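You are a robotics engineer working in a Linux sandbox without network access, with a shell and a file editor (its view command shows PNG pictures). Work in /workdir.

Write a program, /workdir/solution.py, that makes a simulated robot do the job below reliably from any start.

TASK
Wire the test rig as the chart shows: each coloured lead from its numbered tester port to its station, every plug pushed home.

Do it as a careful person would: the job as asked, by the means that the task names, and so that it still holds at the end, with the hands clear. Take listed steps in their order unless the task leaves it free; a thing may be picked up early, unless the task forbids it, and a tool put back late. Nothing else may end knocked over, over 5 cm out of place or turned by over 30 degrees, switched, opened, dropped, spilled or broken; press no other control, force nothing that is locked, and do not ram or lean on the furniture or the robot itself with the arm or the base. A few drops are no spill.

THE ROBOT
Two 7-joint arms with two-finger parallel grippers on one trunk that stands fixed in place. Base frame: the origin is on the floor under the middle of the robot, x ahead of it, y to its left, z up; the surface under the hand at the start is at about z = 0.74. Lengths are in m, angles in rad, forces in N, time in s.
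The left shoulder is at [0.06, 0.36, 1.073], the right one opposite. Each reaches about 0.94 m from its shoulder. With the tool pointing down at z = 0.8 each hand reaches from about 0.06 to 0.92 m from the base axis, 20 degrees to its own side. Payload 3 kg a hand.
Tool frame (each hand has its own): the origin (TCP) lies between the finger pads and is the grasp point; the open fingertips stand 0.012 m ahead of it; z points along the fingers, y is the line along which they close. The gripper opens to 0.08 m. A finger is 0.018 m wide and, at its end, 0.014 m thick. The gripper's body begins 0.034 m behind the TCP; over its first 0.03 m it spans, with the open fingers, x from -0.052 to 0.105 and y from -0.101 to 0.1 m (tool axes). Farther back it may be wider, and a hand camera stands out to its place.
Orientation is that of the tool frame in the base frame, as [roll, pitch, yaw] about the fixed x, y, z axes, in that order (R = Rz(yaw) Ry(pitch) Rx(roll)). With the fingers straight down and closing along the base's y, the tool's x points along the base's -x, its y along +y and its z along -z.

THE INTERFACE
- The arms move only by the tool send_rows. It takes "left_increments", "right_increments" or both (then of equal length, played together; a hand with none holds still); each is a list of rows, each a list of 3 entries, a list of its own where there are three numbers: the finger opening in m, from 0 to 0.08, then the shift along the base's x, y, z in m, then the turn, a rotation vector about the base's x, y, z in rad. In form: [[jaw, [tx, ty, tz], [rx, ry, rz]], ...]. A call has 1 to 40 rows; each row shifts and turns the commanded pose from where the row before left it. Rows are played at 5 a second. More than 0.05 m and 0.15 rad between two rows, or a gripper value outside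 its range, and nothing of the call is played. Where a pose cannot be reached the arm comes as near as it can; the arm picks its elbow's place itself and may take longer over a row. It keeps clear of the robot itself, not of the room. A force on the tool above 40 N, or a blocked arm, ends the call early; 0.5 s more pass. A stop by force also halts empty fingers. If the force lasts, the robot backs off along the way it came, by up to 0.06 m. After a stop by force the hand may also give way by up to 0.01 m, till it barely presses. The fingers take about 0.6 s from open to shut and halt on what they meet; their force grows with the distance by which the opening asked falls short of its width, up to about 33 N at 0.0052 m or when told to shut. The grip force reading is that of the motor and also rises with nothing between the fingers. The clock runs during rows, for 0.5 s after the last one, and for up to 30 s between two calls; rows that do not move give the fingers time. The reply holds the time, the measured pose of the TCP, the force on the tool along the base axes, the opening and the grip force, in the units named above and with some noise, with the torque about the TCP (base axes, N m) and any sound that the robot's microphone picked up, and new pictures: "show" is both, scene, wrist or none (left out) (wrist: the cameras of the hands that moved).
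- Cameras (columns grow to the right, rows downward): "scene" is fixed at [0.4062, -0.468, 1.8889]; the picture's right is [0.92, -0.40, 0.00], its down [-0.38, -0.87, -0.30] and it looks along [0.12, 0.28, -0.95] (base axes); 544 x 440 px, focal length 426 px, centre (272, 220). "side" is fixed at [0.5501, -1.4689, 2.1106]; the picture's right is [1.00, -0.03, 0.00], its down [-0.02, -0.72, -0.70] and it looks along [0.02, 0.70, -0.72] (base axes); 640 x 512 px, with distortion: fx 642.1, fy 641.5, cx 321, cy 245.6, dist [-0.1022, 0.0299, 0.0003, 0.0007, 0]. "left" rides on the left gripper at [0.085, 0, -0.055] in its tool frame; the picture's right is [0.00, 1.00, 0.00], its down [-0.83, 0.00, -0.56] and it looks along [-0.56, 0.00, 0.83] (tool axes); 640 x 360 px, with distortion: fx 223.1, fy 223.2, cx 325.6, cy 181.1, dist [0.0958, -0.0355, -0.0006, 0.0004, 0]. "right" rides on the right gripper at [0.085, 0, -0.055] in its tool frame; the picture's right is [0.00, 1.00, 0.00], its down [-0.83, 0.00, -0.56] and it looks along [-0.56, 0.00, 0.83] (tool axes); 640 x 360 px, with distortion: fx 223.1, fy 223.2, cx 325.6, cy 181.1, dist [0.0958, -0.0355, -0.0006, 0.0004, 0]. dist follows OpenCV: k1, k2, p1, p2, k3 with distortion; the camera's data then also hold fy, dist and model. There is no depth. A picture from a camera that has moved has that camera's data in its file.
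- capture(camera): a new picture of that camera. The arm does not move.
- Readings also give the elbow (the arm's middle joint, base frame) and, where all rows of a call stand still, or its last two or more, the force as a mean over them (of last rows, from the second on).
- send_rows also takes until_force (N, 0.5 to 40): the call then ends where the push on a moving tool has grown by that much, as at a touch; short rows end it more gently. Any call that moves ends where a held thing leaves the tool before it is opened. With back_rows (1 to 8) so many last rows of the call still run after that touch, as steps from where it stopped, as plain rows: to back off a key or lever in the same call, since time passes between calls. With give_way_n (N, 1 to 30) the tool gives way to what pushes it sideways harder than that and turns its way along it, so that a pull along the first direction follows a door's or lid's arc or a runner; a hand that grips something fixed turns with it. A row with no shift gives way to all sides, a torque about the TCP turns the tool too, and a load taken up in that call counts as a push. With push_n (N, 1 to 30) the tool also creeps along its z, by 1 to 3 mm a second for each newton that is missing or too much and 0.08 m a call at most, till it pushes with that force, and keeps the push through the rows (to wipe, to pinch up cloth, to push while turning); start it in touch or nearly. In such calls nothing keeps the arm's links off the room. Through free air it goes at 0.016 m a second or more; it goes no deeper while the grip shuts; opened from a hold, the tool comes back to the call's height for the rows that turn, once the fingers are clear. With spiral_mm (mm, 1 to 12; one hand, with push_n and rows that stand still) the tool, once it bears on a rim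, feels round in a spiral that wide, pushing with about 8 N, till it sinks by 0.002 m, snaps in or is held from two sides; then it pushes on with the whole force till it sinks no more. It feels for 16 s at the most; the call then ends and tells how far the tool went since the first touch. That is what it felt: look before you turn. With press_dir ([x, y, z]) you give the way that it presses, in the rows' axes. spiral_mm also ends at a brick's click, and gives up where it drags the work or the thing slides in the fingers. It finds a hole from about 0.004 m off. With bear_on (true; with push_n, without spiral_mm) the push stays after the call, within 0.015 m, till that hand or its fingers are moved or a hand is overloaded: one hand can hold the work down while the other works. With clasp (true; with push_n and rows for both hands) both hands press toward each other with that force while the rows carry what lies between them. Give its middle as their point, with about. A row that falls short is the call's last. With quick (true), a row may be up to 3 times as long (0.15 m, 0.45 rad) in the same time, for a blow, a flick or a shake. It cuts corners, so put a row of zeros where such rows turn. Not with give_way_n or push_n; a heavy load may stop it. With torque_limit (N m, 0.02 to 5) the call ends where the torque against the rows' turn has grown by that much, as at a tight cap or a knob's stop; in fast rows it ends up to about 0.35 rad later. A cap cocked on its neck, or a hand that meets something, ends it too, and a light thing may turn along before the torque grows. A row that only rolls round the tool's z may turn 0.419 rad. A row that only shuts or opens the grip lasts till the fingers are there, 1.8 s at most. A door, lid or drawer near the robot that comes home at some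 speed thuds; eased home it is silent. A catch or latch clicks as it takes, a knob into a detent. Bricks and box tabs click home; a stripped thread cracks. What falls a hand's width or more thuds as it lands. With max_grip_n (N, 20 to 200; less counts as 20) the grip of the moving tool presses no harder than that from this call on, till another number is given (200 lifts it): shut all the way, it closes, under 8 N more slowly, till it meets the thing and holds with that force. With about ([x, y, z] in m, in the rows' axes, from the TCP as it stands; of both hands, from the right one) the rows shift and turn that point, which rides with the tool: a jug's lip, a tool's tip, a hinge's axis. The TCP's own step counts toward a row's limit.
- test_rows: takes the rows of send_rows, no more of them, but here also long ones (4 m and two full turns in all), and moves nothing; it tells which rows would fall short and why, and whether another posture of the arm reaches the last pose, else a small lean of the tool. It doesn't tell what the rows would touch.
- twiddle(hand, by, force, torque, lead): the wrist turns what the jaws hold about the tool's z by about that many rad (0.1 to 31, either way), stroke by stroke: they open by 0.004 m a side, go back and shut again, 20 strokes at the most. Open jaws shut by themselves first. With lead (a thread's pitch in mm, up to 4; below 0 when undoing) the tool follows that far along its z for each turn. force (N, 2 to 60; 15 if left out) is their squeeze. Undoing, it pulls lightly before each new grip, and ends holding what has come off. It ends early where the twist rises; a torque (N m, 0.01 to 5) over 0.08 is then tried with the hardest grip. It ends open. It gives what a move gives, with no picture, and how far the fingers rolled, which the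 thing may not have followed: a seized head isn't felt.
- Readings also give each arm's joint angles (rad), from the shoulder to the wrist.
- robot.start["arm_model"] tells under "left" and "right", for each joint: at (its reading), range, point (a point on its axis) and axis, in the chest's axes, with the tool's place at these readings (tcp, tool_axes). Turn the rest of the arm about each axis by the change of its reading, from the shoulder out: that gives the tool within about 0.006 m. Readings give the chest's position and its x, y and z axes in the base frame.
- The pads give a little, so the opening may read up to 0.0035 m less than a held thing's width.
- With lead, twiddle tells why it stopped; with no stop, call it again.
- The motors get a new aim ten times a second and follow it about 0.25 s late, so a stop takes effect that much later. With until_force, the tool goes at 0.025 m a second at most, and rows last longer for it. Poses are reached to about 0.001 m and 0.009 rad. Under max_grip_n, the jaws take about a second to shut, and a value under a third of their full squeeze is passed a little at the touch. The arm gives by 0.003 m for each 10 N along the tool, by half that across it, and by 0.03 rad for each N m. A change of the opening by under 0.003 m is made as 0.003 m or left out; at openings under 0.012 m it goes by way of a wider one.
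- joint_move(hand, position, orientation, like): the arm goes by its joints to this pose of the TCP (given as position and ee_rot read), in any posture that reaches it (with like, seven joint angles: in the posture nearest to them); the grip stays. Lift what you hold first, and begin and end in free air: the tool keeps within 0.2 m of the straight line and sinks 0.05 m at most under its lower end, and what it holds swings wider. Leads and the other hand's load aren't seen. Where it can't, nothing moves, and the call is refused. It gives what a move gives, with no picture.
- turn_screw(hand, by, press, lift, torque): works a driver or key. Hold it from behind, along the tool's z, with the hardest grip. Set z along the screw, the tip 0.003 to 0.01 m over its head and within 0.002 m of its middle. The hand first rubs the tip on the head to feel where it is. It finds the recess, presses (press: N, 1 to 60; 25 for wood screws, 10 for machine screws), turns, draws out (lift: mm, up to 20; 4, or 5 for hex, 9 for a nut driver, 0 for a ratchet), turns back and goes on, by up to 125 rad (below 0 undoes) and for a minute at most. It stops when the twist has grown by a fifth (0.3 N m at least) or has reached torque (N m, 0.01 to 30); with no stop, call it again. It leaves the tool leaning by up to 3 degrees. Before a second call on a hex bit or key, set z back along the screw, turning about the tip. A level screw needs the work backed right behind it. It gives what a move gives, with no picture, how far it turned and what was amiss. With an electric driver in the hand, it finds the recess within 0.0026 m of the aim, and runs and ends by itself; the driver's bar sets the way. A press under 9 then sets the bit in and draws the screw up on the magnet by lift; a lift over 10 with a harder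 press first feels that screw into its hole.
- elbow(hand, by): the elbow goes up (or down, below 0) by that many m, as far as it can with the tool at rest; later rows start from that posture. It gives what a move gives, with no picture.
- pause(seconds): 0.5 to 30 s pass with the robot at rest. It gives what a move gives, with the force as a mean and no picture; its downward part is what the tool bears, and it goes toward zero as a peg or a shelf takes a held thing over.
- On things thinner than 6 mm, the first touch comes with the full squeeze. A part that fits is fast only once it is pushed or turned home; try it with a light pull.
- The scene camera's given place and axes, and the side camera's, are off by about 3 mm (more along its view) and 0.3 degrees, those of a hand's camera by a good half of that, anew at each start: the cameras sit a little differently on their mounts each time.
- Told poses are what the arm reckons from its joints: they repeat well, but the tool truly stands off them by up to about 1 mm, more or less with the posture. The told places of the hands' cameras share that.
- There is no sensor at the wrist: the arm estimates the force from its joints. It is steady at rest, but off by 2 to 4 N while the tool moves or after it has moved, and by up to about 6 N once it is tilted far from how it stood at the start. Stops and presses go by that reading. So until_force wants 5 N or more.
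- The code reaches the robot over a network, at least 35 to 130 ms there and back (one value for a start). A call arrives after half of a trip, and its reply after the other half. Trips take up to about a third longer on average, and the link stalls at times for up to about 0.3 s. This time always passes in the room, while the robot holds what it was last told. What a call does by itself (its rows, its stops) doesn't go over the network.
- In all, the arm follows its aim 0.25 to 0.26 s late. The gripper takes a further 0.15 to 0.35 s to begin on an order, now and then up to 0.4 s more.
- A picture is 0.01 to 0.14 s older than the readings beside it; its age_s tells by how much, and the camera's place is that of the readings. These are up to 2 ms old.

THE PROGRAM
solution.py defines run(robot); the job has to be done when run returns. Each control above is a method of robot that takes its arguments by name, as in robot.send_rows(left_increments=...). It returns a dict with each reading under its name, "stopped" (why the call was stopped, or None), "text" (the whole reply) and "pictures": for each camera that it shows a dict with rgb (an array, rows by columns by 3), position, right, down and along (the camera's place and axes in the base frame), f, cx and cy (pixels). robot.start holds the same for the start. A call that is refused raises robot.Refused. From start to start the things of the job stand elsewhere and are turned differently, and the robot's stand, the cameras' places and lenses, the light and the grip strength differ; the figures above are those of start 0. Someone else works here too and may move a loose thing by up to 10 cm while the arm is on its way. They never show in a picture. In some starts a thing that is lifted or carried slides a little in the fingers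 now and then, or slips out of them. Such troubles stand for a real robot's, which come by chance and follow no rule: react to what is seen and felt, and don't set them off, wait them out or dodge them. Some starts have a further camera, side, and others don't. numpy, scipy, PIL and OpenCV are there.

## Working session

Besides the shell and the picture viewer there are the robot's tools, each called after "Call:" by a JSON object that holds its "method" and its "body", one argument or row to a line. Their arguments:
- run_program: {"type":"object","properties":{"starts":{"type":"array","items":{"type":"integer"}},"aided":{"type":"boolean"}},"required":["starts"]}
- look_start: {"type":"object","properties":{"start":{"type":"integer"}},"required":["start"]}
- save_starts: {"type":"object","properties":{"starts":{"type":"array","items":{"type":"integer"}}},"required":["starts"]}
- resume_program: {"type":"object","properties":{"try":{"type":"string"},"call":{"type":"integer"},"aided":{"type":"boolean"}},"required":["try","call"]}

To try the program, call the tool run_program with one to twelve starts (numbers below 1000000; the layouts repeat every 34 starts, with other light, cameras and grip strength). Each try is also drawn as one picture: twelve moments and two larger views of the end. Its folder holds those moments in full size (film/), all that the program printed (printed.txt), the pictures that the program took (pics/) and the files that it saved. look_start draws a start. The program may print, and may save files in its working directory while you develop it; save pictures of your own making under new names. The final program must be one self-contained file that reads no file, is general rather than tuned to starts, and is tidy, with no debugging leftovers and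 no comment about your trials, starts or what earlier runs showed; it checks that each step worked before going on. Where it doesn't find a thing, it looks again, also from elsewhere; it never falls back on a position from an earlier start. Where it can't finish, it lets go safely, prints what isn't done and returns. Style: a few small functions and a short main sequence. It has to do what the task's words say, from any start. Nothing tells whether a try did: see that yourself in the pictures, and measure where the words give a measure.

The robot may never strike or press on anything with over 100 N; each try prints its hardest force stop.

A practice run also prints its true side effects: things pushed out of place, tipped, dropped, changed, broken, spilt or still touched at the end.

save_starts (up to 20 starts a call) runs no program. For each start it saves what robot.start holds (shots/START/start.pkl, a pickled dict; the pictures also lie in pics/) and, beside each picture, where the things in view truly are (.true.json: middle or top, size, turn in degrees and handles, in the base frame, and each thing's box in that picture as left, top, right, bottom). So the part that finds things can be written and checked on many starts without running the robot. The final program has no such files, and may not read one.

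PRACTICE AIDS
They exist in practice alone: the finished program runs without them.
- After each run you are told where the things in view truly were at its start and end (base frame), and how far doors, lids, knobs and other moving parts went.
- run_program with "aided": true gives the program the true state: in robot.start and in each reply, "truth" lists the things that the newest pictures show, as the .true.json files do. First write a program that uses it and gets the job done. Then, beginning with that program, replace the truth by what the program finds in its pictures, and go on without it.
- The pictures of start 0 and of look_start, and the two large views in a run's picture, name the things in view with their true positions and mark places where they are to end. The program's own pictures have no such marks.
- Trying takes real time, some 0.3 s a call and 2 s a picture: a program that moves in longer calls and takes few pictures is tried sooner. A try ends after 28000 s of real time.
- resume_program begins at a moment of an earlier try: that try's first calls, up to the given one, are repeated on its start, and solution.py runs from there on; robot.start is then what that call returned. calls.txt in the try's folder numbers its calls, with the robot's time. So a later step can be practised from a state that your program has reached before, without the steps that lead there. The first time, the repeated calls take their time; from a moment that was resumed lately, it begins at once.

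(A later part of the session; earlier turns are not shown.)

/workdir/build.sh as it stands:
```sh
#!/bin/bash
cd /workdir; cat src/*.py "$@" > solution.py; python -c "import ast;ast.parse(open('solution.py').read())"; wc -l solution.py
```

```bash
cd /workdir; ./build.sh; sed -n 1,420p solution.py
```

```text
1172 solution.py
"""Wires the test rig as its chart shows.

The hand cameras find the socket row and read the chart and the station labels. Then the robot looks at
the bench, takes one step and looks again: it lays crowded leads in the open and plugs each lead into its
station and its port, pushing till the plug snaps. Last it looks at every plug from close by.
"""
from itertools import product

import cv2
import numpy as np
from scipy import ndimage, optimize
from scipy.spatial.transform import Rotation

# ---- Geometry and cameras

TABLE_Z = 0.74
UP = np.array([0.0, 0.0, 1.0])
PORTS = 0.12 - 0.04 * np.arange(7)  # places along the rig's face, left of the middle port
STATIONS = np.array([0.33, 0.26, 0.19, -0.19, -0.26, -0.33, -0.40])
SOCKETS = np.concatenate([PORTS, STATIONS])
SOCKET_Z = 0.04
FINGER_ROW = 238  # the fingers show below this row of a hand camera's picture
FINGERTIP = np.array([0.0088, 0.0518, 0.0084])  # the light end of an open finger, in the tool frame
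CELL = 0.0004  # resolution of flat patches cut from a picture


def unit(v):
    return v / np.linalg.norm(v, axis=-1, keepdims=True)


def heading(yaw):
    return np.stack([np.cos(yaw), np.sin(yaw), np.zeros_like(yaw)], -1)


def wrap(angle):
    return (angle + np.pi) % (2 * np.pi) - np.pi


def turn(vector):
    return Rotation.from_rotvec(vector).as_matrix()


def rotvec(matrix):
    return Rotation.from_matrix(matrix).as_rotvec()


def grid(*axes):
    return np.stack(np.meshgrid(*axes, indexing="ij"), -1).reshape(-1, len(axes))


class View:
    """One picture with its camera model; `mount` corrects the camera's told place and axes."""

    def __init__(self, picture, hand=None, tool=None, mount=np.zeros(6)):
        self.rgb = np.asarray(picture["rgb"])
        self.hand, self.tool = hand, tool
        self.told = (np.array(picture["position"], float),
                     np.array([picture["right"], picture["down"], picture["along"]], float))
        self.focal = np.array([picture["f"], picture.get("fy", picture["f"])], float)
        self.centre = np.array([picture["cx"], picture["cy"]], float)
        self.dist = np.array(picture.get("dist", np.zeros(5)), float)
        self.grey = self.rgb.astype(np.float32).mean(2)
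        self.remount(mount)

    def remount(self, mount):
        position, axes = self.told
        self.position = position + mount[:3] @ axes
        self.axes = turn(mount[3:]) @ axes

    def project(self, points):
        local = (np.asarray(points, float) - self.position) @ self.axes.T
        depth = np.maximum(local[..., 2], 1e-4)
        x, y = local[..., 0] / depth, local[..., 1] / depth
        k1, k2, p1, p2, k3 = self.dist
        r2 = np.minimum(x * x + y * y, 2.6)
        gain = 1 + r2 * (k1 + r2 * (k2 + r2 * k3))
        u = x * gain + 2 * p1 * x * y + p2 * (r2 + 2 * x * x)
        v = y * gain + p1 * (r2 + 2 * y * y) + 2 * p2 * x * y
        return np.stack([u, v], -1) * self.focal + self.centre

    def sees(self, points, margin=2, last_row=FINGER_ROW):
        """Which points lie in the part of the picture that the fingers leave free."""
        u, v = np.moveaxis(self.project(points), -1, 0)
        height, width = self.grey.shape
        bottom = last_row if self.hand else height
        return (u >= margin) & (u < width - margin) & (v >= margin) & (v < bottom - margin)

    def sample(self, image, points):
        pixels = np.clip(self.project(points), -9, 9999).astype(np.float32)
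        flat = pixels.reshape(-1, 2)
        pad = -len(flat) % 1024
        grid = np.concatenate([flat, np.zeros((pad, 2), np.float32)]).reshape(-1, 1024, 2)
        values = cv2.remap(image, grid, None, cv2.INTER_LINEAR, borderMode=cv2.BORDER_REPLICATE)
        return values.reshape((-1,) + image.shape[2:])[:len(flat)].reshape(pixels.shape[:-1] + image.shape[2:])


class Rig:
    """Frame of the socket row: `out` from its face, `along` to the left of port 4, `up` from the bench."""

    def __init__(self, x, y, yaw):
        self.origin = np.array([x, y, TABLE_Z])
        self.yaw = yaw
        self.inward = heading(yaw)
        self.left = np.cross(UP, self.inward)

    def point(self, out, along, up=0.0):
        out, along, up = (np.asarray(c, float)[..., None] for c in (out, along, up))
        return self.origin - out * self.inward + along * self.left + up * UP

    def local(self, points):
        offset = np.asarray(points) - self.origin
        return -offset @ self.inward, offset @ self.left, offset[..., 2]

    def socket(self, index):
        return self.point(0, SOCKETS[index], SOCKET_Z)


# ---- Finding the rig

def rig_contrast(views, poses):
    """How well the light station faces and the dark tester face and bench fit each (x, y, yaw)."""
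    faces = [s + side for s in STATIONS for side in (-0.02, 0.02)]
    light = [(0, s, z) for s in faces for z in (0.008, 0.028)]
    dark = [(0.009, s, 0) for s in faces] + [(0, s, z) for s in (0.372, -0.442) for z in (0.008, 0.02, 0.03)]
    dark += [(0, s, z) for s in (-0.14, -0.13, -0.06, 0.06, 0.13, 0.14) for z in (0.008, 0.02)]
    out, along, up = np.array(light + dark).T
    weight = np.concatenate([np.full(len(light), 1 / len(light)), np.full(len(dark), -1 / len(dark))])
    x, y, yaw = poses.T[..., None]
    points = np.stack([x - out * np.cos(yaw) - along * np.sin(yaw), y - out * np.sin(yaw) + along * np.cos(yaw),
                       np.broadcast_to(TABLE_Z + up, x.shape[:1] + up.shape)], -1)
    total = np.zeros(points.shape[:2])
    count = np.zeros(points.shape[:2])
    for view in views:
        shade = np.log(cv2.GaussianBlur(view.rgb.min(2).astype(np.float32), (0, 0), 1) + 10)
        shade = np.clip((shade - np.percentile(shade[:FINGER_ROW], 20)) / 0.6, 0, 1)
        seen = view.sees(points)
        total += seen * (view.sample(shade, points) - 0.5)
        count += seen
    return (total / np.maximum(count, 1)) @ weight


def rough_rig(views):
    """The rig's pose to about a centimetre, searched over all that the arms can reach."""
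    poses = grid(np.arange(0.55, 0.98, 0.012), np.arange(-0.42, 0.25, 0.015), np.arange(-0.3, 0.301, 0.03))
    for step in (1, 0.3):
        best = poses[np.argmax(rig_contrast(views, poses))]
        poses = best + grid(*[np.linspace(-1, 1, 9)] * 3) * step * np.array([0.014, 0.018, 0.04])
    scores = rig_contrast(views, poses)
    return Rig(*poses[scores >= scores.max() - 0.01].mean(0))


def locate(view, image, centre, across, down, template, mask, reach):
    """The pixel at which a flat pattern, expected at `centre` in the plane across/down, is seen, or None."""
    half = len(template) // 2
    span = half + int(reach / CELL)
    rows, cols = np.mgrid[-span:span + 1, -span:span + 1][..., None] * CELL
    patch = view.sample(image, centre + cols * across + rows * down)
    blur = 0.8 * np.linalg.norm(centre - view.position) / view.focal[0] / CELL
    template = cv2.GaussianBlur(template.astype(np.float32), (0, 0), blur)
    match = cv2.matchTemplate(patch, template, cv2.TM_CCOEFF_NORMED, mask=mask.astype(np.float32))
    match = np.nan_to_num(match, posinf=0, neginf=0)
    row, col = np.unravel_index(np.argmax(match), match.shape)
    if match[row, col] < 0.8 or not (0 < row < len(match) - 1 and 0 < col < len(match) - 1):
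        return None
    peak = [0.5 * (a - c) / (a - 2 * b + c - 1e-9)
            for a, b, c in (match[row - 1:row + 2, col], match[row, col - 1:col + 2])]
    shift = (np.array([row, col]) + peak + half - span) * CELL
    return view.project(centre + shift[1] * across + shift[0] * down)


def find_ring(view, rig, index, reach):
    """The pixel of an empty socket's ring, or None."""
    socket = rig.socket(index)
    if not view.sees(socket, 8, 250) or unit(socket - view.position) @ rig.inward < 0.55:
        return None
    radius = np.hypot(*np.mgrid[-28:29, -28:29]) * CELL
    ring, face = (1.0, 0.15) if index < len(PORTS) else (0.4, 1.0)
    template = np.where(radius < 0.0028, 0.0, np.where(radius < 0.008, ring, face))
    return locate(view, view.grey, socket, rig.left, UP, template, radius < 0.011, reach)


def find_fingertips(views):
    """Marks for the light ends of one hand's open fingers; the darkest of several pictures hides the room."""
    view = views[0]
    darkest = np.min([v.rgb.min(2) for v in views], 0).astype(np.float32)
    down, across = np.mgrid[-15:16, -15:16] * CELL
    template = (abs(across) < 0.0026) & (down < 0.0001)
    position, axes = view.tool
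    tips = [position + axes @ (FINGERTIP * [1, side, 1]) for side in (1, -1)]
    pixels = [locate(view, darkest, tip, axes[:, 1], axes[:, 2], template, np.ones_like(down), 0.009) for tip in tips]
    return [(view, tip, pixel) for tip, pixel in zip(tips, pixels) if pixel is not None]


def fit_rig(rig, rings, tips):
    """The rig's pose and the mounts of both hand cameras that best explain the rings and fingertips."""
    spread = np.tile([0.0012] * 3 + [0.002] * 3, 2)
    views = {mark[0] for mark in rings + tips}

    def residual(p):
        for view in views:
            view.remount(p[3:9] if view.hand == "left" else p[9:])
        trial = Rig(*p[:3])
        misses = [view.project(trial.socket(index)) - pixel for view, index, pixel in rings]
        misses += [4 * (view.project(tip) - pixel) for view, tip, pixel in tips]
        return np.concatenate([np.ravel(misses) / 0.8, p[3:] / spread])

    start = np.concatenate([rig.origin[:2], [rig.yaw], np.zeros(12)])
    best = optimize.least_squares(residual, start, x_scale=0.002, loss="soft_l1").x
    residual(best)
    return Rig(*best[:3]), {"left": best[3:9], "right": best[9:]}


# ---- Finding the leads

HUES = {"red": 1, "orange": 21, "yellow": 47, "green": 128, "blue": 220, "purple": 264}
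COLOURS = list(HUES) + ["white"]
BODY_R, BODY_HALF, LEAD_LENGTH = 0.007, 0.013, 0.43
MAP_CELL = 0.0015
MAP_OUT, MAP_ALONG = np.mgrid[0.004:0.5:MAP_CELL, -0.66:0.66:MAP_CELL]


def hue_misses(hue):
    """How many degrees a hue lies from that of each coloured lead."""
    return abs((hue[..., None] - np.array(list(HUES.values()), np.float32) + 180) % 360 - 180)


def colour_layers(view, rig):
    """Per pixel, how surely it shows each lead colour (0 to 1), and last whether it shows the dark bench."""
    probes = rig.point(*grid(np.arange(0.02, 0.4, 0.01), np.arange(-0.58, 0.58, 0.01)).T)
    probes = probes[view.sees(probes)]
    rgb = view.rgb.astype(np.float32)
    bench = np.median(view.sample(rgb, probes) if len(probes) > 20 else rgb[:100].reshape(-1, 3), 0)
    rgb /= np.maximum(bench, 1)
    hue, saturation, _ = cv2.split(cv2.cvtColor(rgb, cv2.COLOR_RGB2HSV))
    chroma = rgb.max(2) - rgb.min(2)
    miss = hue_misses(hue)
    nearest = (miss == miss.min(2, keepdims=True)) & (miss < 22)
    strength = np.dstack([nearest * (chroma * (saturation > 0.22))[..., None], (rgb.min(2) - 1) * (saturation <= 0.22)])
    level = strength / np.maximum(ndimage.maximum_filter(strength, (5, 5, 1)), [0.8] * len(HUES) + [1.4])
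    dark = (chroma < 0.2) & (rgb.max(2) < 1.4)
    return np.dstack([np.clip((level - 0.3) / 0.4, 0, 1), dark]).astype(np.float32)


def plug_templates(colour):
    """For each heading, weights on the map that favour a plug's body with its cord behind and nothing ahead."""
    yaws = np.arange(48) * np.pi / 24
    out, along = np.mgrid[-24:25, -24:25] * MAP_CELL
    for yaw in yaws:
        a, b = -out * np.cos(yaw) + along * np.sin(yaw), abs(out * np.sin(yaw) + along * np.cos(yaw))
        body = (abs(a) < 0.012) & (b < 0.006)
        tail = (a < -0.013) & (a > -0.029) & (b < 0.003)
        flank = (a > -0.022) & (a < 0.014) & (b > 0.0105) & (b < 0.014)
        nose = (a > 0.017) & (a < 0.033) & (b < 0.007)
        if colour == "white":
            nose &= (a > 0.026) | (b > 0.005)
        parts = ((body, 0.8), (tail, 0.2), (flank, -0.5), (nose, -0.3))
        yield yaw, sum(weight * part / part.sum() for part, weight in parts).astype(np.float32)


class Plug:
    """A loose plug; its pin points toward the heading `yaw`, raised by `pitch`."""

    def __init__(self, colour, centre, yaw, score, pitch=0.0):
        self.colour, self.centre, self.yaw, self.score, self.pitch = colour, centre, wrap(yaw), score, pitch


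class BenchMap:
    """The bench seen from above, pieced together from several pictures."""

    def __init__(self, views, rig):
        self.rig = rig
        self.points = rig.point(MAP_OUT, MAP_ALONG, 0.006)
        total = np.zeros(MAP_OUT.shape + (len(COLOURS) + 1,), np.float32)
        weight = np.zeros(MAP_OUT.shape, np.float32)
        for view in views:
            seen = view.sees(self.points)
            sight = view.position - self.points[seen]
            share = (sight[:, 2] ** 2 / np.linalg.norm(sight, axis=1) ** 3) ** 8
            layers = colour_layers(view, rig)
            values = [view.sample(layers[..., k:k + 4].copy(), self.points[seen]) for k in (0, 4)]
            total[seen] += share[:, None] * np.hstack(values)
            weight[seen] += share
        layers = total / np.maximum(weight, 1e-20)[..., None]
        self.top = self.outline(layers[..., -1] > 0.5)
        self.layers = layers[..., :-1] * self.top[..., None]
        self.plugs = {colour: self.find_plugs(colour) for colour in COLOURS}
        for k, plugs in enumerate(self.plugs.values()):
            if len(plugs) == 2:
                self.layers[..., k] *= sum(np.linalg.norm(self.points - p.centre, axis=2) for p in plugs) < LEAD_LENGTH

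    @staticmethod
    def outline(dark):
        """Where the bench is: the hull of the dark top in front of the tester."""
        labels, _ = ndimage.label(ndimage.binary_opening(dark, iterations=3))
        near = labels[(MAP_OUT < 0.3) & (abs(MAP_ALONG) < 0.3)]
        cells = np.argwhere(np.isin(labels, np.unique(near[near > 0])))
        hull = cv2.convexHull(cells[:, ::-1].astype(np.int32))
        return cv2.erode(cv2.fillConvexPoly(np.zeros(dark.shape, np.uint8), hull, 1), np.ones((5, 5), np.uint8)) > 0

    def layer(self, colour):
        return np.ascontiguousarray(self.layers[..., COLOURS.index(colour)])

    def lookup(self, image, points):
        out, along, _ = self.rig.local(points)
        cells = [(out - MAP_OUT[0, 0]) / MAP_CELL, (along - MAP_ALONG[0, 0]) / MAP_CELL]
        return ndimage.map_coordinates(image, cells, order=1, mode="nearest")

    def room(self, colour):
        """For each cell, how far it is to a lead of another colour or to the bench's edge."""
        others = cv2.blur(self.layers[..., [c != colour for c in COLOURS]].sum(2), (3, 3)) > 0.55
        return ndimage.distance_transform_edt(~others & (self.top | (MAP_OUT < 0.02))) * MAP_CELL

    def find_plugs(self, colour):
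        """The loose plugs of that colour, the surer one first."""
        own = self.layer(colour)
        thick = cv2.blur(own, (7, 7))
        peaks = np.argwhere((thick > 0.65) & (thick >= cv2.dilate(thick, np.ones((9, 9))) - 0.02))
        padded = np.pad(own, 36)
        templates = list(plug_templates(colour))
        found, tried = [], []
        for peak in peaks[np.argsort(-thick[tuple(peaks.T)])]:
            if len(tried) >= 6 or any(np.hypot(*(peak - other)) < 8 for other in tried):
                continue
            tried.append(peak)
            patch = padded[peak[0]:peak[0] + 73, peak[1]:peak[1] + 73]
            scores = np.array([cv2.matchTemplate(patch, template, cv2.TM_CCORR) for _, template in templates])
            k, row, col = np.unravel_index(np.argmax(scores), scores.shape)
            out, along = (peak + [row - 12, col - 12]) * MAP_CELL + [MAP_OUT[0, 0], MAP_ALONG[0, 0]]
            found.append(Plug(colour, self.rig.point(out, along, BODY_R), self.rig.yaw + templates[k][0], scores.max()))
        kept = []
        for plug in sorted(found, key=lambda p: -p.score):
            if plug.score > 0.82 and all(np.linalg.norm(plug.centre - other.centre) > 0.02 for other in kept):
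                kept.append(plug)
        return kept[:2]

    def cord(self, colour):
        """Points along the middle of a lead, and the lead's direction at each."""
        smooth = cv2.GaussianBlur(self.layer(colour), (0, 0), 2)
        by_out, by_along = np.gradient(smooth)
        tensor = [cv2.GaussianBlur(t, (0, 0), 4) for t in (2 * by_out * by_along, by_along ** 2 - by_out ** 2)]
        ridge = (smooth > 0.35) & (smooth > 0.93 * cv2.dilate(smooth, np.ones((3, 3))))
        return self.points[ridge], self.rig.yaw + 0.5 * np.arctan2(tensor[0][ridge], tensor[1][ridge])


# ---- Moving an arm

DOWN = np.diag([-1.0, 1.0, -1.0])
OPEN = 0.08


class Trouble(Exception):
    """A step did not go as planned; the bench has to be looked at again."""


def pose(position, yaw, lean):
    """A hand pose: the fingers point down, leaning by `lean` toward the heading `yaw`."""
    return np.array([*position, yaw, lean], float)


def orientation(at):
    return turn(at[3] * UP) @ turn([0, -at[4], 0]) @ DOWN


def shifted(at, ahead=0.0, up=0.0, lean=None):
    return pose(at[:3] + ahead * heading(at[3]) + up * UP, at[3], at[4] if lean is None else lean)


class Arm:
    """One arm with its latest readings; `picked_at` is where the thing in its hand came from."""

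    def __init__(self, robot, name):
        self.robot, self.name = robot, name
        self.side = 1 if name == "left" else -1
        self.shoulder = np.array(robot.start["chest position"]) + robot.start["arm_model"][name]["point"][0]
        self.home = pose(self.shoulder + [0.28, 0.17 * self.side, 0], 0, 0)
        self.jaw, self.mount, self.picked_at, self.heard = OPEN, np.zeros(6), None, ""
        self.note(robot.start)

    def note(self, reply):
        self.reply = reply
        self.heard += reply.get("heard", "")
        self.axes = Rotation.from_euler("xyz", self.reading("ee_rot")).as_matrix()
        yaw = np.arctan2(-self.axes[0, 1], self.axes[1, 1])
        self.pose = pose(self.reading("position"), self.facing(yaw), -np.arcsin(self.axes[2, 0]))

    def reading(self, name):
        return np.array(self.reply[f"{self.name}_{name}"])

    def force(self):
        return np.array(self.reply.get(f"{self.name}_mean force", self.reading("wrist_force")))

    def facing(self, yaw):
        """That heading, counted the way round that suits this arm's wrist."""
        return wrap(yaw + 0.8 * self.side) - 0.8 * self.side

    def rows(self, poses, step, twist):
        """Increments through the poses; a sideways tilt of the tool is taken out on the way."""
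        path = [self.pose]
        for goal in poses:
            way = goal - path[-1]
            count = int(max(np.linalg.norm(way[:3]) / step, np.linalg.norm(way[3:]) / twist)) + 1
            path += list(np.linspace(path[-1], goal, count + 1)[1:])
        tilt = rotvec(self.axes @ orientation(self.pose).T)
        fading = np.maximum(1 - 0.025 * np.arange(len(path)) / (np.linalg.norm(tilt) + 1e-9), 0)
        axes = [turn(share * tilt) @ orientation(at) for at, share in zip(path, fading)]
        return [[self.jaw, (b - a)[:3].tolist(), rotvec(new @ old.T).tolist()]
                for a, b, old, new in zip(path, path[1:], axes, axes[1:])]

    def send(self, rows, **options):
        self.note(self.robot.send_rows(**{f"{self.name}_increments": rows}, **options))

    def rest(self, rows, first=np.zeros(3), **options):
        """Stand still for some rows, after one small shift if `first` gives it."""
        shifts = [first.tolist()] + [[0, 0, 0]] * (rows - 1)
        self.send([[self.jaw, shift, [0, 0, 0]] for shift in shifts], **options)

    def grip(self, opening):
        self.jaw = opening
        self.rest(3)
        return float(self.reading("gripper_width"))
```

```bash
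cd /workdir; sed -n 420,800p solution.py
```

```text
        return float(self.reading("gripper_width"))

    def look(self):
        self.rest(1, show="wrist")
        return View(self.reply["pictures"][self.name], self.name, (self.pose[:3], self.axes), self.mount)

    def reaches(self, *poses):
        try:
            reply = self.robot.test_rows(**{f"{self.name}_increments": self.rows(poses, 0.3, 0.8)})
        except self.robot.Refused:
            return False
        return not any("fall short" in key for key in reply)

    def move(self, *poses, step=0.045, **options):
        """Go through the poses; tells whether the last one was reached."""
        rows = self.rows(poses, step, 0.12)
        for first in range(0, len(rows), 40):
            self.send(rows[first:first + 40], **options)
            if self.reply["stopped"]:
                return False
        miss = abs(self.pose - poses[-1])
        return miss[:3].max() < 0.006 and miss[3:].max() < 0.05

    def go(self, *poses, **options):
        if not self.move(*poses, **options):
            raise Trouble(self.reply["stopped"] or "the arm fell short")

    def settle(self, at):
        for _ in range(3):
            self.go(at, step=0.015)
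            if abs(self.pose - at)[1:3].max() < 0.0005:
                break

    def travel(self, goal, *onward, step=0.045):
        """Cross free air to `goal` and arrive in a relaxed posture, from which the arm can go on."""
        if self.reaches(goal, *onward) and self.move(goal, step=step):
            if abs(self.reading("joint angles")[[2, 4]]).max() < 1.2:
                return
        x, y, _ = goal[:3] - self.shoulder
        swing = -np.arctan2(y, x)
        angles = Rotation.from_matrix(orientation(goal)).as_euler("xyz")
        try:
            self.note(self.robot.joint_move(hand=self.name, position=goal[:3].tolist(), orientation=angles.tolist(),
                                            like=[swing, -0.3, 0, 2.4, 0, 1.1, swing + goal[3]]))
        except self.robot.Refused:
            self.move(goal, step=step)

    def park(self):
        self.jaw = OPEN
        self.travel(self.home)


# ---- Looking at the rig, the chart and the bench

def tour(arm, poses):
    """One picture from each pose, then back out of the other arm's way."""
    views = []
    for at in poses:
        arm.move(at)
        views.append(arm.look())
    arm.park()
    return views


def find_rig(arms):
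    """Finds the socket row, and with its rings calibrates both hand cameras."""
    far = []
    for arm in arms:
        arm.park()
    for reach in (0.5, 0.58, 0.42):
        far += [view for arm in arms for view in tour(arm, [pose([reach, 0.2 * arm.side - 0.07, 0.96], 0, 0.4)])]
        rig = rough_rig(far)
        stands = ((0.17, 0.26, 0.15, 0.4), (0.17, 0.06, 0.15, 0.4), (0.32, 0.2, 0.12, 0.2))
        near = {arm: tour(arm, [pose(rig.point(out, along * arm.side, up), rig.yaw, lean)
                                for out, along, up, lean in stands]) for arm in arms}
        rings = [(view, index, find_ring(view, rig, index, 0.012))
                 for views in near.values() for view in views for index in range(len(SOCKETS))]
        rings = [ring for ring in rings if ring[2] is not None]
        if len({index for _, index, _ in rings}) >= 12:
            rig, mounts = fit_rig(rig, rings, [tip for views in near.values() for tip in find_fingertips(views)])
            for arm in arms:
                arm.mount = mounts[arm.name]
            return rig
    raise Trouble("the test rig was not found")


def chart_point(rig, row, along):
    """A point on the chart that leans behind the tester; its rows count from port 1."""
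    return rig.point(-0.2608 + 0.01153 * row, along, 0.3556 - 0.03175 * row)


def chart_colours(view, rig):
    """The colour of each chart row's line, taken against the paper beside it."""
    rows, along = np.mgrid[:len(PORTS), -0.06:-0.025:0.002]
    line, paper = (np.median(view.sample(view.rgb, chart_point(rig, rows + shift, along)), 1) for shift in (0, 0.35))
    hue, saturation, _ = cv2.cvtColor((line / paper).astype(np.float32)[None], cv2.COLOR_RGB2HSV)[0].T
    return [COLOURS[np.argmin(miss)] if s > 0.25 else "white" for miss, s in zip(hue_misses(hue), saturation)]


def chart_word(view, rig, row):
    """The station's name in a chart row, cut to its ink and scaled to the width it has on a label."""
    rows, along = np.mgrid[-0.42:0.42:0.02, -0.0715:-0.196:-0.02 * 0.0338]
    patch = view.sample(view.grey, chart_point(rig, row + rows, along))
    first, last = np.flatnonzero(patch.min(0) < (patch.min() + patch.max()) / 2)[[0, -1]]
    scale = 0.0535 / CELL / (last - first + 1)
    word = cv2.resize(patch[:, first:last + 1], None, fx=scale, fy=scale)
    margin = max(len(word) - 44, 0) // 2
    return word[margin:len(word) - margin]


def station_label(views, rig, along):
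    """The label over a station's socket, cut from the nearest picture."""
    up, across = np.mgrid[0.011:-0.011:-CELL, 0.029:-0.029:-CELL]
    points = rig.point(0, along + across, 0.066 + up)
    view = min(views, key=lambda v: np.linalg.norm(v.position - points.mean((0, 1))))
    return view.sample(view.grey, points)


def read_chart(arms, rig):
    """For each lead colour, its (station, port) among the sockets, as the chart and the station labels give them."""
    for arm, shift in ((arms[1], 0.0), (arms[0], 0.02), (arms[1], -0.03)):
        chart, = tour(arm, [pose(rig.point(0.03, -0.04 + shift, 0.44), rig.yaw, 0.6)])
        close = [view for a, along in zip(arms, (0.26, -0.295))
                 for view in tour(a, [pose(rig.point(0.11, along + shift, 0.15), rig.yaw, 0.4)])]
        labels = [station_label(close, rig, along) for along in STATIONS]
        words = [chart_word(chart, rig, row) for row in range(len(PORTS))]
        likeness = np.array([[cv2.matchTemplate(label, word, cv2.TM_CCOEFF_NORMED).max() for label in labels]
                             for word in words])
        ports, stations = optimize.linear_sum_assignment(-likeness)
        colours = chart_colours(chart, rig)
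        if sorted(colours) == sorted(COLOURS) and likeness[ports, stations].min() > 0.6:
            return {colour: (len(PORTS) + station, port) for colour, port, station in zip(colours, ports, stations)}
    raise Trouble("the chart could not be read")


def survey(arms, rig, shift):
    """Pictures of the whole bench from above; `shift` moves the viewpoints outward and toward the rig."""
    views = []
    for arm in arms:
        stands = rig.point(0.29 - shift, (np.array([0.12, 0.38]) + shift) * arm.side, 0.39)
        views += tour(arm, [pose(stand, rig.yaw, -0.1) for stand in stands])
    return views


def plug_gap(view, rig, index):
    """How far from the rig's face the colour of a plug's ridge ends."""
    out, aside = np.mgrid[0.018:-0.004:-0.0002, -0.002:0.0021:0.001]
    ridge = view.sample(view.rgb, rig.point(out, SOCKETS[index] + aside, SOCKET_Z + BODY_R)).mean(1)
    body = ridge[:20].mean(0)
    return out[np.argmax(np.linalg.norm(ridge - body, axis=1) > 0.3 * np.linalg.norm(body)), 0]


def plug_state(arm, rig, index):
    """Whether a socket's plug is "home", sticks out "proud" of it, or is "missing"."""
    view, = tour(arm, [pose(rig.point(0.065, SOCKETS[index], 0.165), rig.yaw, -0.05)])
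    gap = plug_gap(view, rig, index)
    if gap > 0.009 and find_ring(view, rig, index, 0.003) is not None:
        return "missing"
    return "home" if gap < 0.0025 else "proud"


# ---- A plug's exact pose; its parts are cylinders (from, to, radius) along its axis

BODY, RELIEF, PIN = (-0.0122, 0.0122, 0.007), (-0.022, -0.012, 0.0033), (0.012, 0.022, 0.0022)
TAIL, HALO = (-0.045, -0.021, 0.007), (-0.017, 0.017, 0.011)
WINDOW = 90


def plug_axes(yaw, pitch):
    """The directions along a plug, to its left and above it."""
    return (turn(yaw * UP) @ turn([0, -pitch, 0])).T


def silhouette(view, corner, parts, at):
    """How parts of a plug at (x, y, z, yaw, pitch) would look in a window of the picture."""
    axis, left, above = plug_axes(*at[3:])
    angles = np.linspace(0, 2 * np.pi, 24)[:, None]
    circle = np.cos(angles) * left + np.sin(angles) * above
    image = np.zeros((6 * WINDOW, 6 * WINDOW), np.uint8)
    for *ends, radius in parts:
        pixels = view.project(np.vstack([at[:3] + end * axis + radius * circle for end in ends]))
        corners = np.round(((pixels - corner) * 6 + 2.5) * 16).astype(np.int32)
        cv2.fillConvexPoly(image, cv2.convexHull(corners), 255, shift=4)
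    return cv2.resize(image.astype(np.float32) / 255, (WINDOW, WINDOW), interpolation=cv2.INTER_AREA)


def refit(views, rig, plug, pitch):
    """The plug's pose from its outline in close pictures, searched from a first guess at its pitch."""
    parts = [BODY, RELIEF, PIN] if plug.colour == "white" else [BODY, RELIEF]
    windows = [(view, np.round(view.project(plug.centre)) - WINDOW // 2) for view in views]
    seen = [cv2.warpAffine(colour_layers(view, rig)[..., COLOURS.index(plug.colour)].copy(),
                           np.c_[np.eye(2), -corner], (WINDOW, WINDOW)) for view, corner in windows]
    start = np.array([*plug.centre, plug.yaw, pitch])
    steps = np.diag([0.0004, 0.0004, 0.0004, 0.02, 0.02])

    def drawn(at, shape):
        return np.array([silhouette(*window, shape, at) for window in windows])

    def residual(at, weight, blur):
        misses = ndimage.gaussian_filter((drawn(at, parts) - seen) * weight, (0, blur, blur))
        return np.concatenate([misses.ravel(), (at - start) / [0.02, 0.02, 0.01, 0.5, 0.5]])

    at = start
    for blur in (5, 5, 3, 3, 2, 2, 1, 1, 1):
        weight = 1 - drawn(at, [TAIL])
        slopes = np.array([residual(at + e, weight, blur) - residual(at - e, weight, blur) for e in steps]).T / 2
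        at = at - np.linalg.lstsq(slopes, residual(at, weight, blur))[0] @ steps
    model, around = drawn(at, parts) * weight, drawn(at, [HALO]) * weight
    score = 1 - (abs(model - seen) * around).sum((1, 2)) / np.maximum(model.sum((1, 2)), 1)
    resting = TABLE_Z + max(radius * np.cos(at[4]) + end * abs(np.sin(at[4])) for _, end, radius in (BODY, PIN))
    height = at[2] if at[2] > resting + 0.0017 else resting
    return Plug(plug.colour, np.array([*at[:2], height]), at[3], score.min(), at[4])


# ---- Handling leads and plugs

LEAN = np.radians(30)
GRIP_BACK, GRIP_ABOVE = 0.012, 0.010  # from a plug's centre to the grasp point
PLUG_GAP, SOCKET_GAP, CORD_GAP = 0.026, 0.022, 0.018  # finger openings before a grasp
PLUG_WIDTHS, LEAD_WIDTHS = (0.0115, 0.0145), (0.001, 0.0145)  # openings that show a good grasp
HANG, TOUCH_DOWN = 0.41, 0.375  # hand heights at which a lead hangs free, and at which its end lands
GUARD, LIFT_GUARD = {"until_force": 8}, {"until_force": 12}
LEVEL_HOLD = (np.array([-0.0054, 0, 0.0147]), LEAN)
HOLE_SEARCH = np.array([(0, 0), (0, 3), (0, -3), (3, 0), (-3, 0), (0, 6), (0, -6), (0, 9)]) / 1000  # left, up
WIGGLES = (0.002, 0.002, -0.006)
PUSH_FORCES = {"home": 13, "rim": 10, "jammed": 18, "slipped": 0}
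ARM_STIFFNESS = 3000


def skimming(point, yaw, lean):
    """The pose in which the fingertips just clear the bench."""
    return pose([*point[:2], TABLE_Z + 0.012 * np.cos(lean) + 0.009 * np.sin(lean) + 0.0014], yaw, lean)


def plug_grasp(arm, plug):
    """The leaning grasp on a plug's rear that lets the hand push it all the way home."""
    axis, _, above = plug_axes(plug.yaw, plug.pitch)
    at = pose(plug.centre - GRIP_BACK * axis + GRIP_ABOVE * above, arm.facing(plug.yaw), LEAN + min(plug.pitch, 0.03))
    at[2] = max(at[2], skimming(at, *at[3:])[2])
    return at


def overlook(grasp):
    """The pose from which the hand camera sees the grasp point from close by."""
    return shifted(grasp, 0.02, 0.09, 0.1)


def way_in(grasp):
    return [shifted(grasp, 0, 0.22, 0.1), overlook(grasp), shifted(grasp, 0, 0.045), grasp]


def way_up(grasp):
    """Peels a loose lead off the bench till it hangs from the hand."""
    top = shifted(grasp, -0.12, TABLE_Z + HANG - grasp[2], 0.1)
    return [shifted(grasp, 0, 0.03), shifted(grasp, -0.02, 0.1, 0.1), top]


def way_down(hang, end):
    """An arc that keeps a hanging lead stretched, so that it lies down straight behind the hand."""
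    start = shifted(hang, 0, TOUCH_DOWN - HANG)
    return [start + (end - start) * share ** np.array([1, 1, 1.8, 1, 1]) for share in np.linspace(0, 1, 6)]


def lift_lead(arm):
    """Lift the held lead till it hangs; stops if it snags."""
    arm.go(*way_up(arm.pose), step=0.03, **LIFT_GUARD)


def lower_lead(arm, hang, end):
    arm.travel(hang, end, step=0.03)
    arm.rest(6)
    arm.go(*way_down(hang, end), step=0.025)


def take_hold(arm, grasp, widths):
    """Feel down to the grasp and shut the fingers on something of the expected width."""
    arm.go(shifted(grasp, 0, 0.018), step=0.02)
    arm.move(grasp, step=0.002, **GUARD)
    if arm.pose[2] > grasp[2] + 0.003:
        raise Trouble("something lies under the fingers")
    if not widths[0] < arm.grip(0.0) < widths[1]:
        arm.grip(PLUG_GAP)
        raise Trouble("the fingers did not close on the lead alone")
    arm.picked_at = grasp


def let_go(arm, opening=PLUG_GAP):
    arm.grip(opening)
    arm.picked_at = None


def withdraw(arm):
    """Rise clear of the bench and the rig, then park."""
    if arm.pose[2] < TABLE_Z + 0.2:
        arm.move(shifted(arm.pose, -0.005, 0.04), shifted(arm.pose, -0.05, TABLE_Z + 0.24 - arm.pose[2], 0.1))
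    arm.park()


def put_back(arm):
    """Lay whatever the hand still holds where it was picked up."""
    if arm.reading("gripper_width") > LEAD_WIDTHS[0]:
        arm.move(shifted(arm.picked_at, 0, 0.08, 0.2), shifted(arm.picked_at, 0, 0.02), step=0.02)
        arm.move(shifted(arm.picked_at, 0, 0.003), step=0.003, **GUARD)
    let_go(arm)


def sight_plug(arm, rig, plug):
    """A plug's exact pose, from close pictures taken over it and from one side."""
    high, over = way_in(plug_grasp(arm, plug))[:2]
    aside = 0.09 * np.cross(UP, heading(over[3]))
    aside *= min((1, -1), key=lambda way: abs(rig.local(over[:3] + way * aside)[0] - 0.25))
    arm.go(high)
    arm.move(pose(over[:3] + aside, *over[3:]))
    views = [arm.look()]
    arm.go(over)
    views.append(arm.look())
    plug = max((refit(views, rig, plug, pitch) for pitch in (0, -0.5)), key=lambda p: p.score)
    if plug.score < 0.75:
        raise Trouble("the plug is not where it was seen")
    return plug


def pick_plug(arm, rig, plug):
    """Grasp a plug; gives the hold: the plug's centre in the tool frame, and the lean at which it is level."""
    arm.jaw = PLUG_GAP
    plug = sight_plug(arm, rig, plug)
    arm.go(shifted(plug_grasp(arm, plug), 0, 0.045))
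    take_hold(arm, plug_grasp(arm, plug), PLUG_WIDTHS)
    return arm.axes.T @ (plug.centre - arm.pose[:3]) * [1, 0, 1], arm.pose[4] - plug.pitch


def pinch_lead(arm, rig, colour, grasp, gap):
    """Check from close by that the lead still lies there, and pinch it."""
    arm.jaw = gap
    arm.go(*way_in(grasp)[:2])
    view = arm.look()
    across = np.linspace(-0.012, 0.012, 25)[:, None] * np.cross(UP, heading(grasp[3]))
    layer = colour_layers(view, rig)[..., COLOURS.index(colour)].copy()
    shown = view.sample(layer, [*grasp[:2], TABLE_Z + 0.004] + across)
    if shown.sum() < 2:
        raise Trouble("the lead is not where it was seen")
    grasp = pose(grasp[:3] + np.average(across, 0, shown), *grasp[3:])
    arm.go(shifted(grasp, 0, 0.045))
    take_hold(arm, grasp, LEAD_WIDTHS)


def rake(arm, rig, out, along):
    """Draw leads that lie too close to the rig into the open with the shut fingertips."""
    arm.grip(0.0)
    start, upright, end = rake_stroke(rig, out, along)
    arm.go(shifted(start, -0.06, 0.16), shifted(start, -0.03, 0.03), shifted(start, 0, 0.018))
    arm.move(start, step=0.002, **GUARD)
    lift = max(0.0, arm.pose[2] - start[2] - 0.002)
    arm.move(shifted(upright, 0, lift), end, step=0.015)


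def rake_stroke(rig, out, along):
    return [skimming(rig.point(o, along), rig.yaw, lean) for o, lean in ((out, LEAN), (out + 0.06, 0.15), (0.25, 0.15))]


def seated_pose(rig, index, hold=LEVEL_HOLD):
    """Where the hand stands when the plug that it holds is home; the tester's tall face limits how upright it is."""
    centre, level = hold
    lean = max(level, LEAN - (0.04 if index < len(PORTS) else 0.15))
    axis = plug_axes(rig.yaw, lean - level)[0]
    at = pose(rig.socket(index) + 0.004 * rig.inward + 0.001 * UP - (BODY_HALF + 0.004) * axis, rig.yaw, lean)
    at[:3] -= orientation(at) @ centre
    return at


def stand_off(seated):
    return shifted(seated, -0.035, 0.035)


def holds_plug(arm):
    return arm.reading("gripper_width") > PLUG_WIDTHS[0]


def push_outcome(arm, shortfalls):
    """Where a push stands, given how far from home the hand was after each step."""
    if "snap" in arm.heard:
```

```bash
cd /workdir; sed -n 800,1200p solution.py
```

```text
    if "snap" in arm.heard:
        return "home"
    if not holds_plug(arm):
        return "slipped"
    stalled = len(shortfalls) > 2 and shortfalls[-3] - shortfalls[-1] < 0.0009
    return "rim" if stalled and shortfalls[-1] > 0.0065 else "jammed"


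def push(arm, rig, seated, idle):
    """Press on in small steps up to the force that the outcome allows, and ease off again; gives the outcome."""
    shortfalls = []
    for _ in range(16):
        arm.rest(3, 0.0015 * rig.inward)
        force = max((idle - arm.force()) @ rig.inward, 0)
        shortfalls.append((seated - arm.pose)[:3] @ rig.inward)
        outcome = push_outcome(arm, shortfalls)
        if arm.reply["stopped"] or shortfalls[-1] < -0.004 or force >= PUSH_FORCES[outcome]:
            break
    arm.rest(1, -force / ARM_STIFFNESS * rig.inward)
    return "home" if "snap" in arm.heard else outcome


def push_home(arm, rig, seated, wiggles):
    """Push the held plug in; if it jams on the way, wiggle it and push again."""
    arm.heard = ""
    arm.rest(2)
    idle = arm.force()
    outcome = push(arm, rig, seated, idle)
    for up in wiggles:
        if outcome == "jammed":
            arm.rest(1, up * UP)
            outcome = push(arm, rig, seated, idle)
    return outcome


def insert(arm, rig, seated):
    """Put the held plug in, trying around the hole if the pin meets the rim; tells whether it is home."""
    if not holds_plug(arm):
        raise Trouble("the plug has slipped on the way")
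    arm.go(shifted(seated, -0.025), step=0.02)
    for left, up in HOLE_SEARCH:
        arm.settle(shifted(seated, -0.013, up) + pose(left * rig.left, 0, 0))
        outcome = push_home(arm, rig, seated, WIGGLES)
        if outcome == "home":
            release_plug(arm)
            return True
        arm.move(shifted(arm.pose, -0.006 if outcome == "rim" else -0.02), step=0.004)
        if outcome != "rim":
            break
    arm.move(shifted(seated, -0.1, 0.05), step=0.02)
    if not holds_plug(arm):
        raise Trouble("the plug has slipped at the socket")
    return False


def release_plug(arm):
    let_go(arm, SOCKET_GAP)
    arm.move(shifted(arm.pose, -0.02, 0.02), step=0.015)


def grasp_in_socket(arm, grasp):
    arm.jaw = SOCKET_GAP
    arm.go(shifted(grasp, -0.08, 0.16), shifted(grasp, -0.005, 0.045))
    take_hold(arm, grasp, PLUG_WIDTHS)


def pull_plug(arm, rig, index):
    """Take a seated plug by the grasp that put it in, and draw it out."""
    seated = seated_pose(rig, index)
    grasp_in_socket(arm, shifted(seated, -0.001))
    arm.picked_at = skimming(rig.point(0.24, SOCKETS[index]), rig.yaw, 0)
    arm.go(shifted(seated, -0.03), step=0.002)


def press_home(arm, rig, index):
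    """Take a plug that sticks out of its socket and push it home."""
    seated = seated_pose(rig, index)
    grasp_in_socket(arm, shifted(seated, -0.003))
    push_home(arm, rig, seated, ())
    release_plug(arm)


# ---- Choosing the next step

# Points on the hand's outline, in the tool frame.
HAND = np.vstack([grid([-0.025, 0.025], np.linspace(-0.1, 0.1, 9), [-0.034, -0.1]),
                  grid([-0.009, 0.009], [-0.027, 0.027], [0.012, -0.01]),
                  grid([-0.052], [-0.016, 0.016], [-0.046, -0.082]),
                  grid([0.105], [-0.025, 0.025], [-0.047, -0.09]),
                  grid([-0.05, 0.06], [-0.06, 0.06], [-0.15])])
# Two parts of the bench: where wired leads will hang, and where the free end of a half-wired lead lands.
FRONT = (MAP_OUT < 0.17) & (MAP_ALONG > STATIONS.min() - 0.06) & (MAP_ALONG < STATIONS.max() + 0.06)
LANDING = np.hypot((MAP_OUT - 0.26) / 0.08, (MAP_ALONG + 0.02) / 0.14) < 1
RAKE_LIMIT = 0.027  # the leaning hand comes no closer to the rig's face


class Job:
    """What is known of the rig and of the work done so far; `tried` lists grasps by colour, rakes under None."""

    def __init__(self, arms, rig, wiring):
        self.arms, self.rig, self.wiring = arms, rig, wiring
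        self.seated = set()
        self.tried = {colour: [] for colour in (None, *wiring)}
        self.laid, self.restarts = dict.fromkeys(wiring, 0), dict.fromkeys(wiring, 0)
        self.random = np.random.default_rng(0)

    def open_sockets(self, colour):
        """The sockets that this lead still has to go into, the station first."""
        return [index for index in self.wiring[colour] if index not in self.seated]

    def unfinished(self):
        return [colour for colour in self.wiring if self.open_sockets(colour)]

    def arm_for(self, colour):
        return next(arm for arm in self.arms if arm.side * SOCKETS[self.wiring[colour][0]] > 0)

    def hand_fits(self, grasp):
        """Whether the hand stays clear of the rig and its plugs, there and in the close look before."""
        points = np.vstack([at[:3] + HAND @ orientation(at).T for at in (grasp, overlook(grasp))])
        out, along, up = self.rig.local(points)
        blocked = (out < 0.008) & (up < 0.19) & (along > STATIONS.min() - 0.045) & (along < STATIONS.max() + 0.045)
        for index in self.seated:
            blocked |= (out < 0.065) & (up < 0.06) & (abs(along - SOCKETS[index]) < 0.022)
        return not blocked.any()

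    def doubt(self, colour, grasp):
        """How often a grasp near this one has been tried since the lead last moved."""
        return sum(np.linalg.norm(grasp[:2] - spot[:2]) < 0.015 for spot in self.tried[colour])


def finger_room(bench, room, grasp, gap):
    """How far the fingers, open by `gap`, stay from other leads when they come down."""
    ahead, aside = grid(np.linspace(-0.009, 0.012, 6), np.linspace(-1, 1, 15) * (gap / 2 + 0.013)).T[..., None]
    forward = heading(grasp[3])
    return bench.lookup(room, grasp[:3] + ahead * forward + aside * np.cross(UP, forward)).min()


def lies_in(bench, colour, zone):
    return (cv2.blur(bench.layer(colour), (3, 3))[zone] > 0.6).sum() > 40


def landing(job, bench, colour):
    """Where to hang a lead so that its free plug lands in the open on the way to the station; and the room there."""
    rig, arm, station = job.rig, job.arm_for(colour), job.rig.socket(job.wiring[colour][0])
    slants = np.radians(np.arange(24, 57, 4))
    ways = -heading(rig.yaw + arm.side * slants)
    room = bench.lookup(bench.room(colour), station + np.array([0.34, 0.36, 0.38])[:, None, None] * ways).min(0)
    tops = station + 0.33 * ways + (HANG - SOCKET_Z) * UP
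    merit = np.minimum(room, 0.05) - 0.03 * abs(slants - 0.7) - (np.linalg.norm(tops - arm.shoulder, axis=1) > 0.73)
    best = np.argmax(merit + (0.005 + 0.02 * job.restarts[colour]) * job.random.random(len(slants)))
    return pose(tops[best], rig.yaw + arm.side * slants[best], 0.2), room[best]


def plug_options(job, bench, colours):
    """The loose plugs of these leads that leave room for the hand, with the grasp, the handiest first."""
    options = []
    for colour in colours:
        arm, room = job.arm_for(colour), bench.room(colour)
        for plug in bench.plugs[colour]:
            grasp = plug_grasp(arm, plug)
            camera = shifted(grasp, -0.103)[:2]
            hemmed = any(np.linalg.norm(p.centre[:2] - camera) < 0.035 for ps in bench.plugs.values() for p in ps)
            spare = finger_room(bench, room, grasp, PLUG_GAP)
            if spare > 0.0005 and not hemmed and job.hand_fits(grasp) and job.doubt(colour, grasp) < 2:
                cost = job.rig.local(plug.centre)[0] - 20 * min(spare, 0.006) + job.doubt(colour, grasp)
                options.append((cost + 0.02 * abs(grasp[3] + arm.side) + job.restarts[colour], plug, grasp))
    return [option[1:] for option in sorted(options, key=lambda option: option[0])]


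def swing(grasp, arrival):
    """The low way from the bench to a socket, for a plug whose lead is plugged in at the other end."""
    return [shifted(grasp, 0, 0.03), shifted(grasp, -0.04, 0.09, 0.15), shifted(arrival, -0.06, 0.03, 0.15), arrival]


def plug_in(job, bench, colours, room_wanted=0.0):
    """Put one loose plug of these leads into its socket, if one can be grasped; tells whether it was tried."""
    for plug, grasp in plug_options(job, bench, colours):
        colour, rig = plug.colour, job.rig
        arm, (index, *other) = job.arm_for(colour), job.open_sockets(colour)
        hang, room = landing(job, bench, colour)
        way_on = way_up(grasp) if other else swing(grasp, stand_off(seated_pose(rig, index)))
        if room < room_wanted or not arm.reaches(*way_in(grasp), *way_on):
            continue
        job.tried[colour].append(grasp)
        seated = seated_pose(rig, index, pick_plug(arm, rig, plug))
        if other:
            lift_lead(arm)
            lower_lead(arm, hang, stand_off(seated))
        else:
            arm.go(*swing(arm.pose, stand_off(seated)), step=0.025)
        if insert(arm, rig, seated):
            job.seated.add(index)
            job.tried[colour].clear()
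        elif other:
            carry_to_lane(job, bench, colour, arm)
        else:
            put_back(arm)
        return True
    return False


def best_lanes(job, bench, colour, arm):
    """Strokes (hang, end) along which the arm can lay a lead in the open, within reach of the arm that plugs it."""
    rig, own = job.rig, arm is job.arm_for(colour)
    way = arm.side if own else -arm.side
    lanes = grid(np.arange(0.22, 0.405, 0.01), np.arange(-0.06, 0.2, 0.04) if own else np.arange(-0.26, -0.13, 0.04))
    spots = np.array([-0.06, -0.04, -0.02, 0, 0.06, 0.12, 0.18, 0.24, 0.3, 0.32, 0.34, 0.36])
    points = rig.point(lanes[:, :1], way * (lanes[:, 1:] + spots))
    crowding = np.clip(1 - bench.lookup(bench.room(colour), points) / 0.045, 0, 1) ** 2
    cost = (crowding + 0.5 * bench.lookup(LANDING.astype(float), points)).mean(1)
    cost += 2 * np.maximum(abs(lanes[:, 0] - 0.31) - 0.05, 0) + 0.03 * job.random.random(len(lanes))
    yaw = rig.yaw + way * np.pi / 2
    return [(pose(rig.point(out, way * start, HANG), yaw, 0), pose(rig.point(out, way * (start + 0.34), 0.026), yaw, 0))
            for out, start in lanes[np.argsort(cost)[:6]]]


def carry_to_lane(job, bench, colour, arm):
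    """Lift the held lead and lay it in the open."""
    job.laid[colour] += 1
    lift_lead(arm)
    job.tried[colour].clear()
    lanes = best_lanes(job, bench, colour, arm)
    lower_lead(arm, *next((lane for lane in lanes if arm.reaches(*lane)), lanes[0]))
    let_go(arm)


def pinches(job, bench, colour):
    """Places to pinch a lead as (cost, colour, point, yaw, gap); free ones at or near a plug cost least."""
    plugs, room = bench.plugs[colour], bench.room(colour)
    spots = [(plug.centre, plug.yaw, PLUG_GAP, 0.0) for plug in plugs]
    points, yaws = bench.cord(colour)
    for point, yaw in zip(points[::4], yaws[::4]):
        plug = min(plugs, key=lambda p: np.linalg.norm(p.centre - point), default=None)
        way = plug.centre - point if plug else 0.15 * job.rig.inward
        if np.linalg.norm(way) > 0.035:
            spots.append((point, yaw + np.pi * (way @ heading(yaw) < 0), CORD_GAP, np.linalg.norm(way)))
    for point, yaw, gap, distance in spots:
        grasp = skimming(point, yaw, 0)
        if job.hand_fits(grasp):
            spare = finger_room(bench, room, grasp, gap)
            cost = 3 * distance - 40 * min(spare, 0.006) + 2 * (spare < 0.0005) + (distance > 0.1)
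            yield cost + job.doubt(colour, grasp) + 0.2 * job.laid[colour], colour, point, yaw, gap


def lay_out(job, bench, colours, limit=np.inf):
    """Pinch one of these leads and lay it in the open, if that costs less than `limit`; tells whether it was tried."""
    tested = []
    choices = [pinch for colour in colours for pinch in pinches(job, bench, colour)]
    for cost, colour, point, yaw, gap in sorted(choices, key=lambda pinch: pinch[0]):
        if cost > limit or len(tested) > 10 or any(np.linalg.norm(point - spot) < 0.02 for spot in tested):
            continue
        tested.append(point)
        for arm in sorted(job.arms, key=lambda a: a is not job.arm_for(colour)):
            grasp = skimming(point, arm.facing(yaw), 0)
            if np.linalg.norm(point - arm.shoulder) < 0.86 and arm.reaches(*way_in(grasp), *way_up(grasp)):
                job.tried[colour].append(grasp)
                pinch_lead(arm, job.rig, colour, grasp, gap)
                carry_to_lane(job, bench, colour, arm)
                return True
    return False


def start_over(job, bench, colour):
    """Unplug a lead whose free plug cannot be grasped, and lay it in the open again."""
    arm, (index,) = job.arm_for(colour), job.seated.intersection(job.wiring[colour])
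    job.restarts[colour] += 1
    if plug_state(arm, job.rig, index) == "missing":
        job.seated.remove(index)
    else:
        pull_plug(arm, job.rig, index)
        job.seated.remove(index)
        carry_to_lane(job, bench, colour, arm)
    return True


def rake_out(job, bench, colours):
    """Rake the lead that lies closest to the rig, near its middle, from a spot where a fingertip fits behind it."""
    cords = [np.array(job.rig.local(bench.cord(colour)[0])[:2]).T for colour in colours]
    cord = min(cords, key=lambda c: c[:, 0].mean())
    middle, room = np.median(cord[:, 1]), bench.room(None)
    spots = []
    for (out, along), back in product(cord[::3], (0.016, 0.03)):
        spot = (max(out - back, RAKE_LIMIT), along)
        start = rake_stroke(job.rig, *spot)[0]
        cramped = 30 * max(spot[0] + 0.012 - out, 0) - 20 * min(finger_room(bench, room, start, 0), 0.004)
        spots.append((abs(along - middle) + cramped + 0.1 * job.doubt(None, start), spot))
    for _, spot in sorted(spots)[:30:5]:
        stroke = rake_stroke(job.rig, *spot)
        for arm in sorted(job.arms, key=lambda a: np.linalg.norm(a.shoulder - stroke[0][:3])):
            if arm.reaches(shifted(stroke[0], -0.06, 0.16), *stroke):
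                job.tried[None].append(stroke[0])
                rake(arm, job.rig, *spot)
                return True
    return False


def work_on(job, bench, colours):
    """Take the most useful next step on these unfinished leads; tells whether there was one."""
    begun = [colour for colour in colours if len(job.open_sockets(colour)) == 1]
    if begun:
        return plug_in(job, bench, begun) or start_over(job, bench, begun[0])
    in_front, in_landing = ([c for c in colours if job.laid[c] < 3 and lies_in(bench, c, zone)]
                            for zone in (FRONT, LANDING))
    limit = 0.9 if len(job.tried[None]) < 6 else np.inf
    if in_front and not job.seated and (lay_out(job, bench, in_front, limit) or rake_out(job, bench, in_front)):
        return True
    return (plug_in(job, bench, in_front, 0.03) or lay_out(job, bench, in_front)
            or plug_in(job, bench, colours, 0.03) or lay_out(job, bench, in_landing, 0.9)
            or plug_in(job, bench, colours) or lay_out(job, bench, colours))


# ---- Main sequence

STEPS = 80


def attempt(job, action, *arguments):
    """Run one step; whatever comes of it, end with empty hands and parked arms."""
    try:
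        done = action(*arguments)
    except (Trouble, job.arms[0].robot.Refused) as trouble:
        print(f"Trying anew: {trouble}")
        done = True
    for arm in job.arms:
        if arm.picked_at is not None:
            put_back(arm)
        if np.linalg.norm(arm.pose - arm.home) > 0.05:
            withdraw(arm)
    return done


def check_plugs(job):
    """Look at every plug that should be in, and press home any that stick out; gives the leads still amiss."""
    amiss = []
    for colour, sockets in job.wiring.items():
        arm = job.arm_for(colour)
        for index in job.seated.intersection(sockets):
            state = plug_state(arm, job.rig, index)
            if state == "proud":
                attempt(job, press_home, arm, job.rig, index)
                state = plug_state(arm, job.rig, index)
            if state == "missing":
                job.seated.remove(index)
            elif state == "proud":
                amiss.append(colour)
    return amiss


def wire(job):
    """Look, take one step, look again, till every lead is in; gives the leads that are not."""
    stuck = 0
    for _ in range(STEPS):
        if not job.unfinished():
            amiss = check_plugs(job)
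            if not job.unfinished():
                return amiss
        bench = BenchMap(survey(job.arms, job.rig, 0.04 * stuck), job.rig)
        stuck = 0 if attempt(job, work_on, job, bench, job.unfinished()) else stuck + 1
        if stuck > 2:
            break
    return job.unfinished()


def run(robot):
    arms = [Arm(robot, "left"), Arm(robot, "right")]
    try:
        rig = find_rig(arms)
        wiring = read_chart(arms, rig)
    except Trouble as trouble:
        print(f"Not done, no lead is wired: {trouble}")
        return
    amiss = wire(Job(arms, rig, wiring))
    print(f"Not done: the leads {', '.join(amiss)}" if amiss else "All leads are wired as the chart shows.")
```

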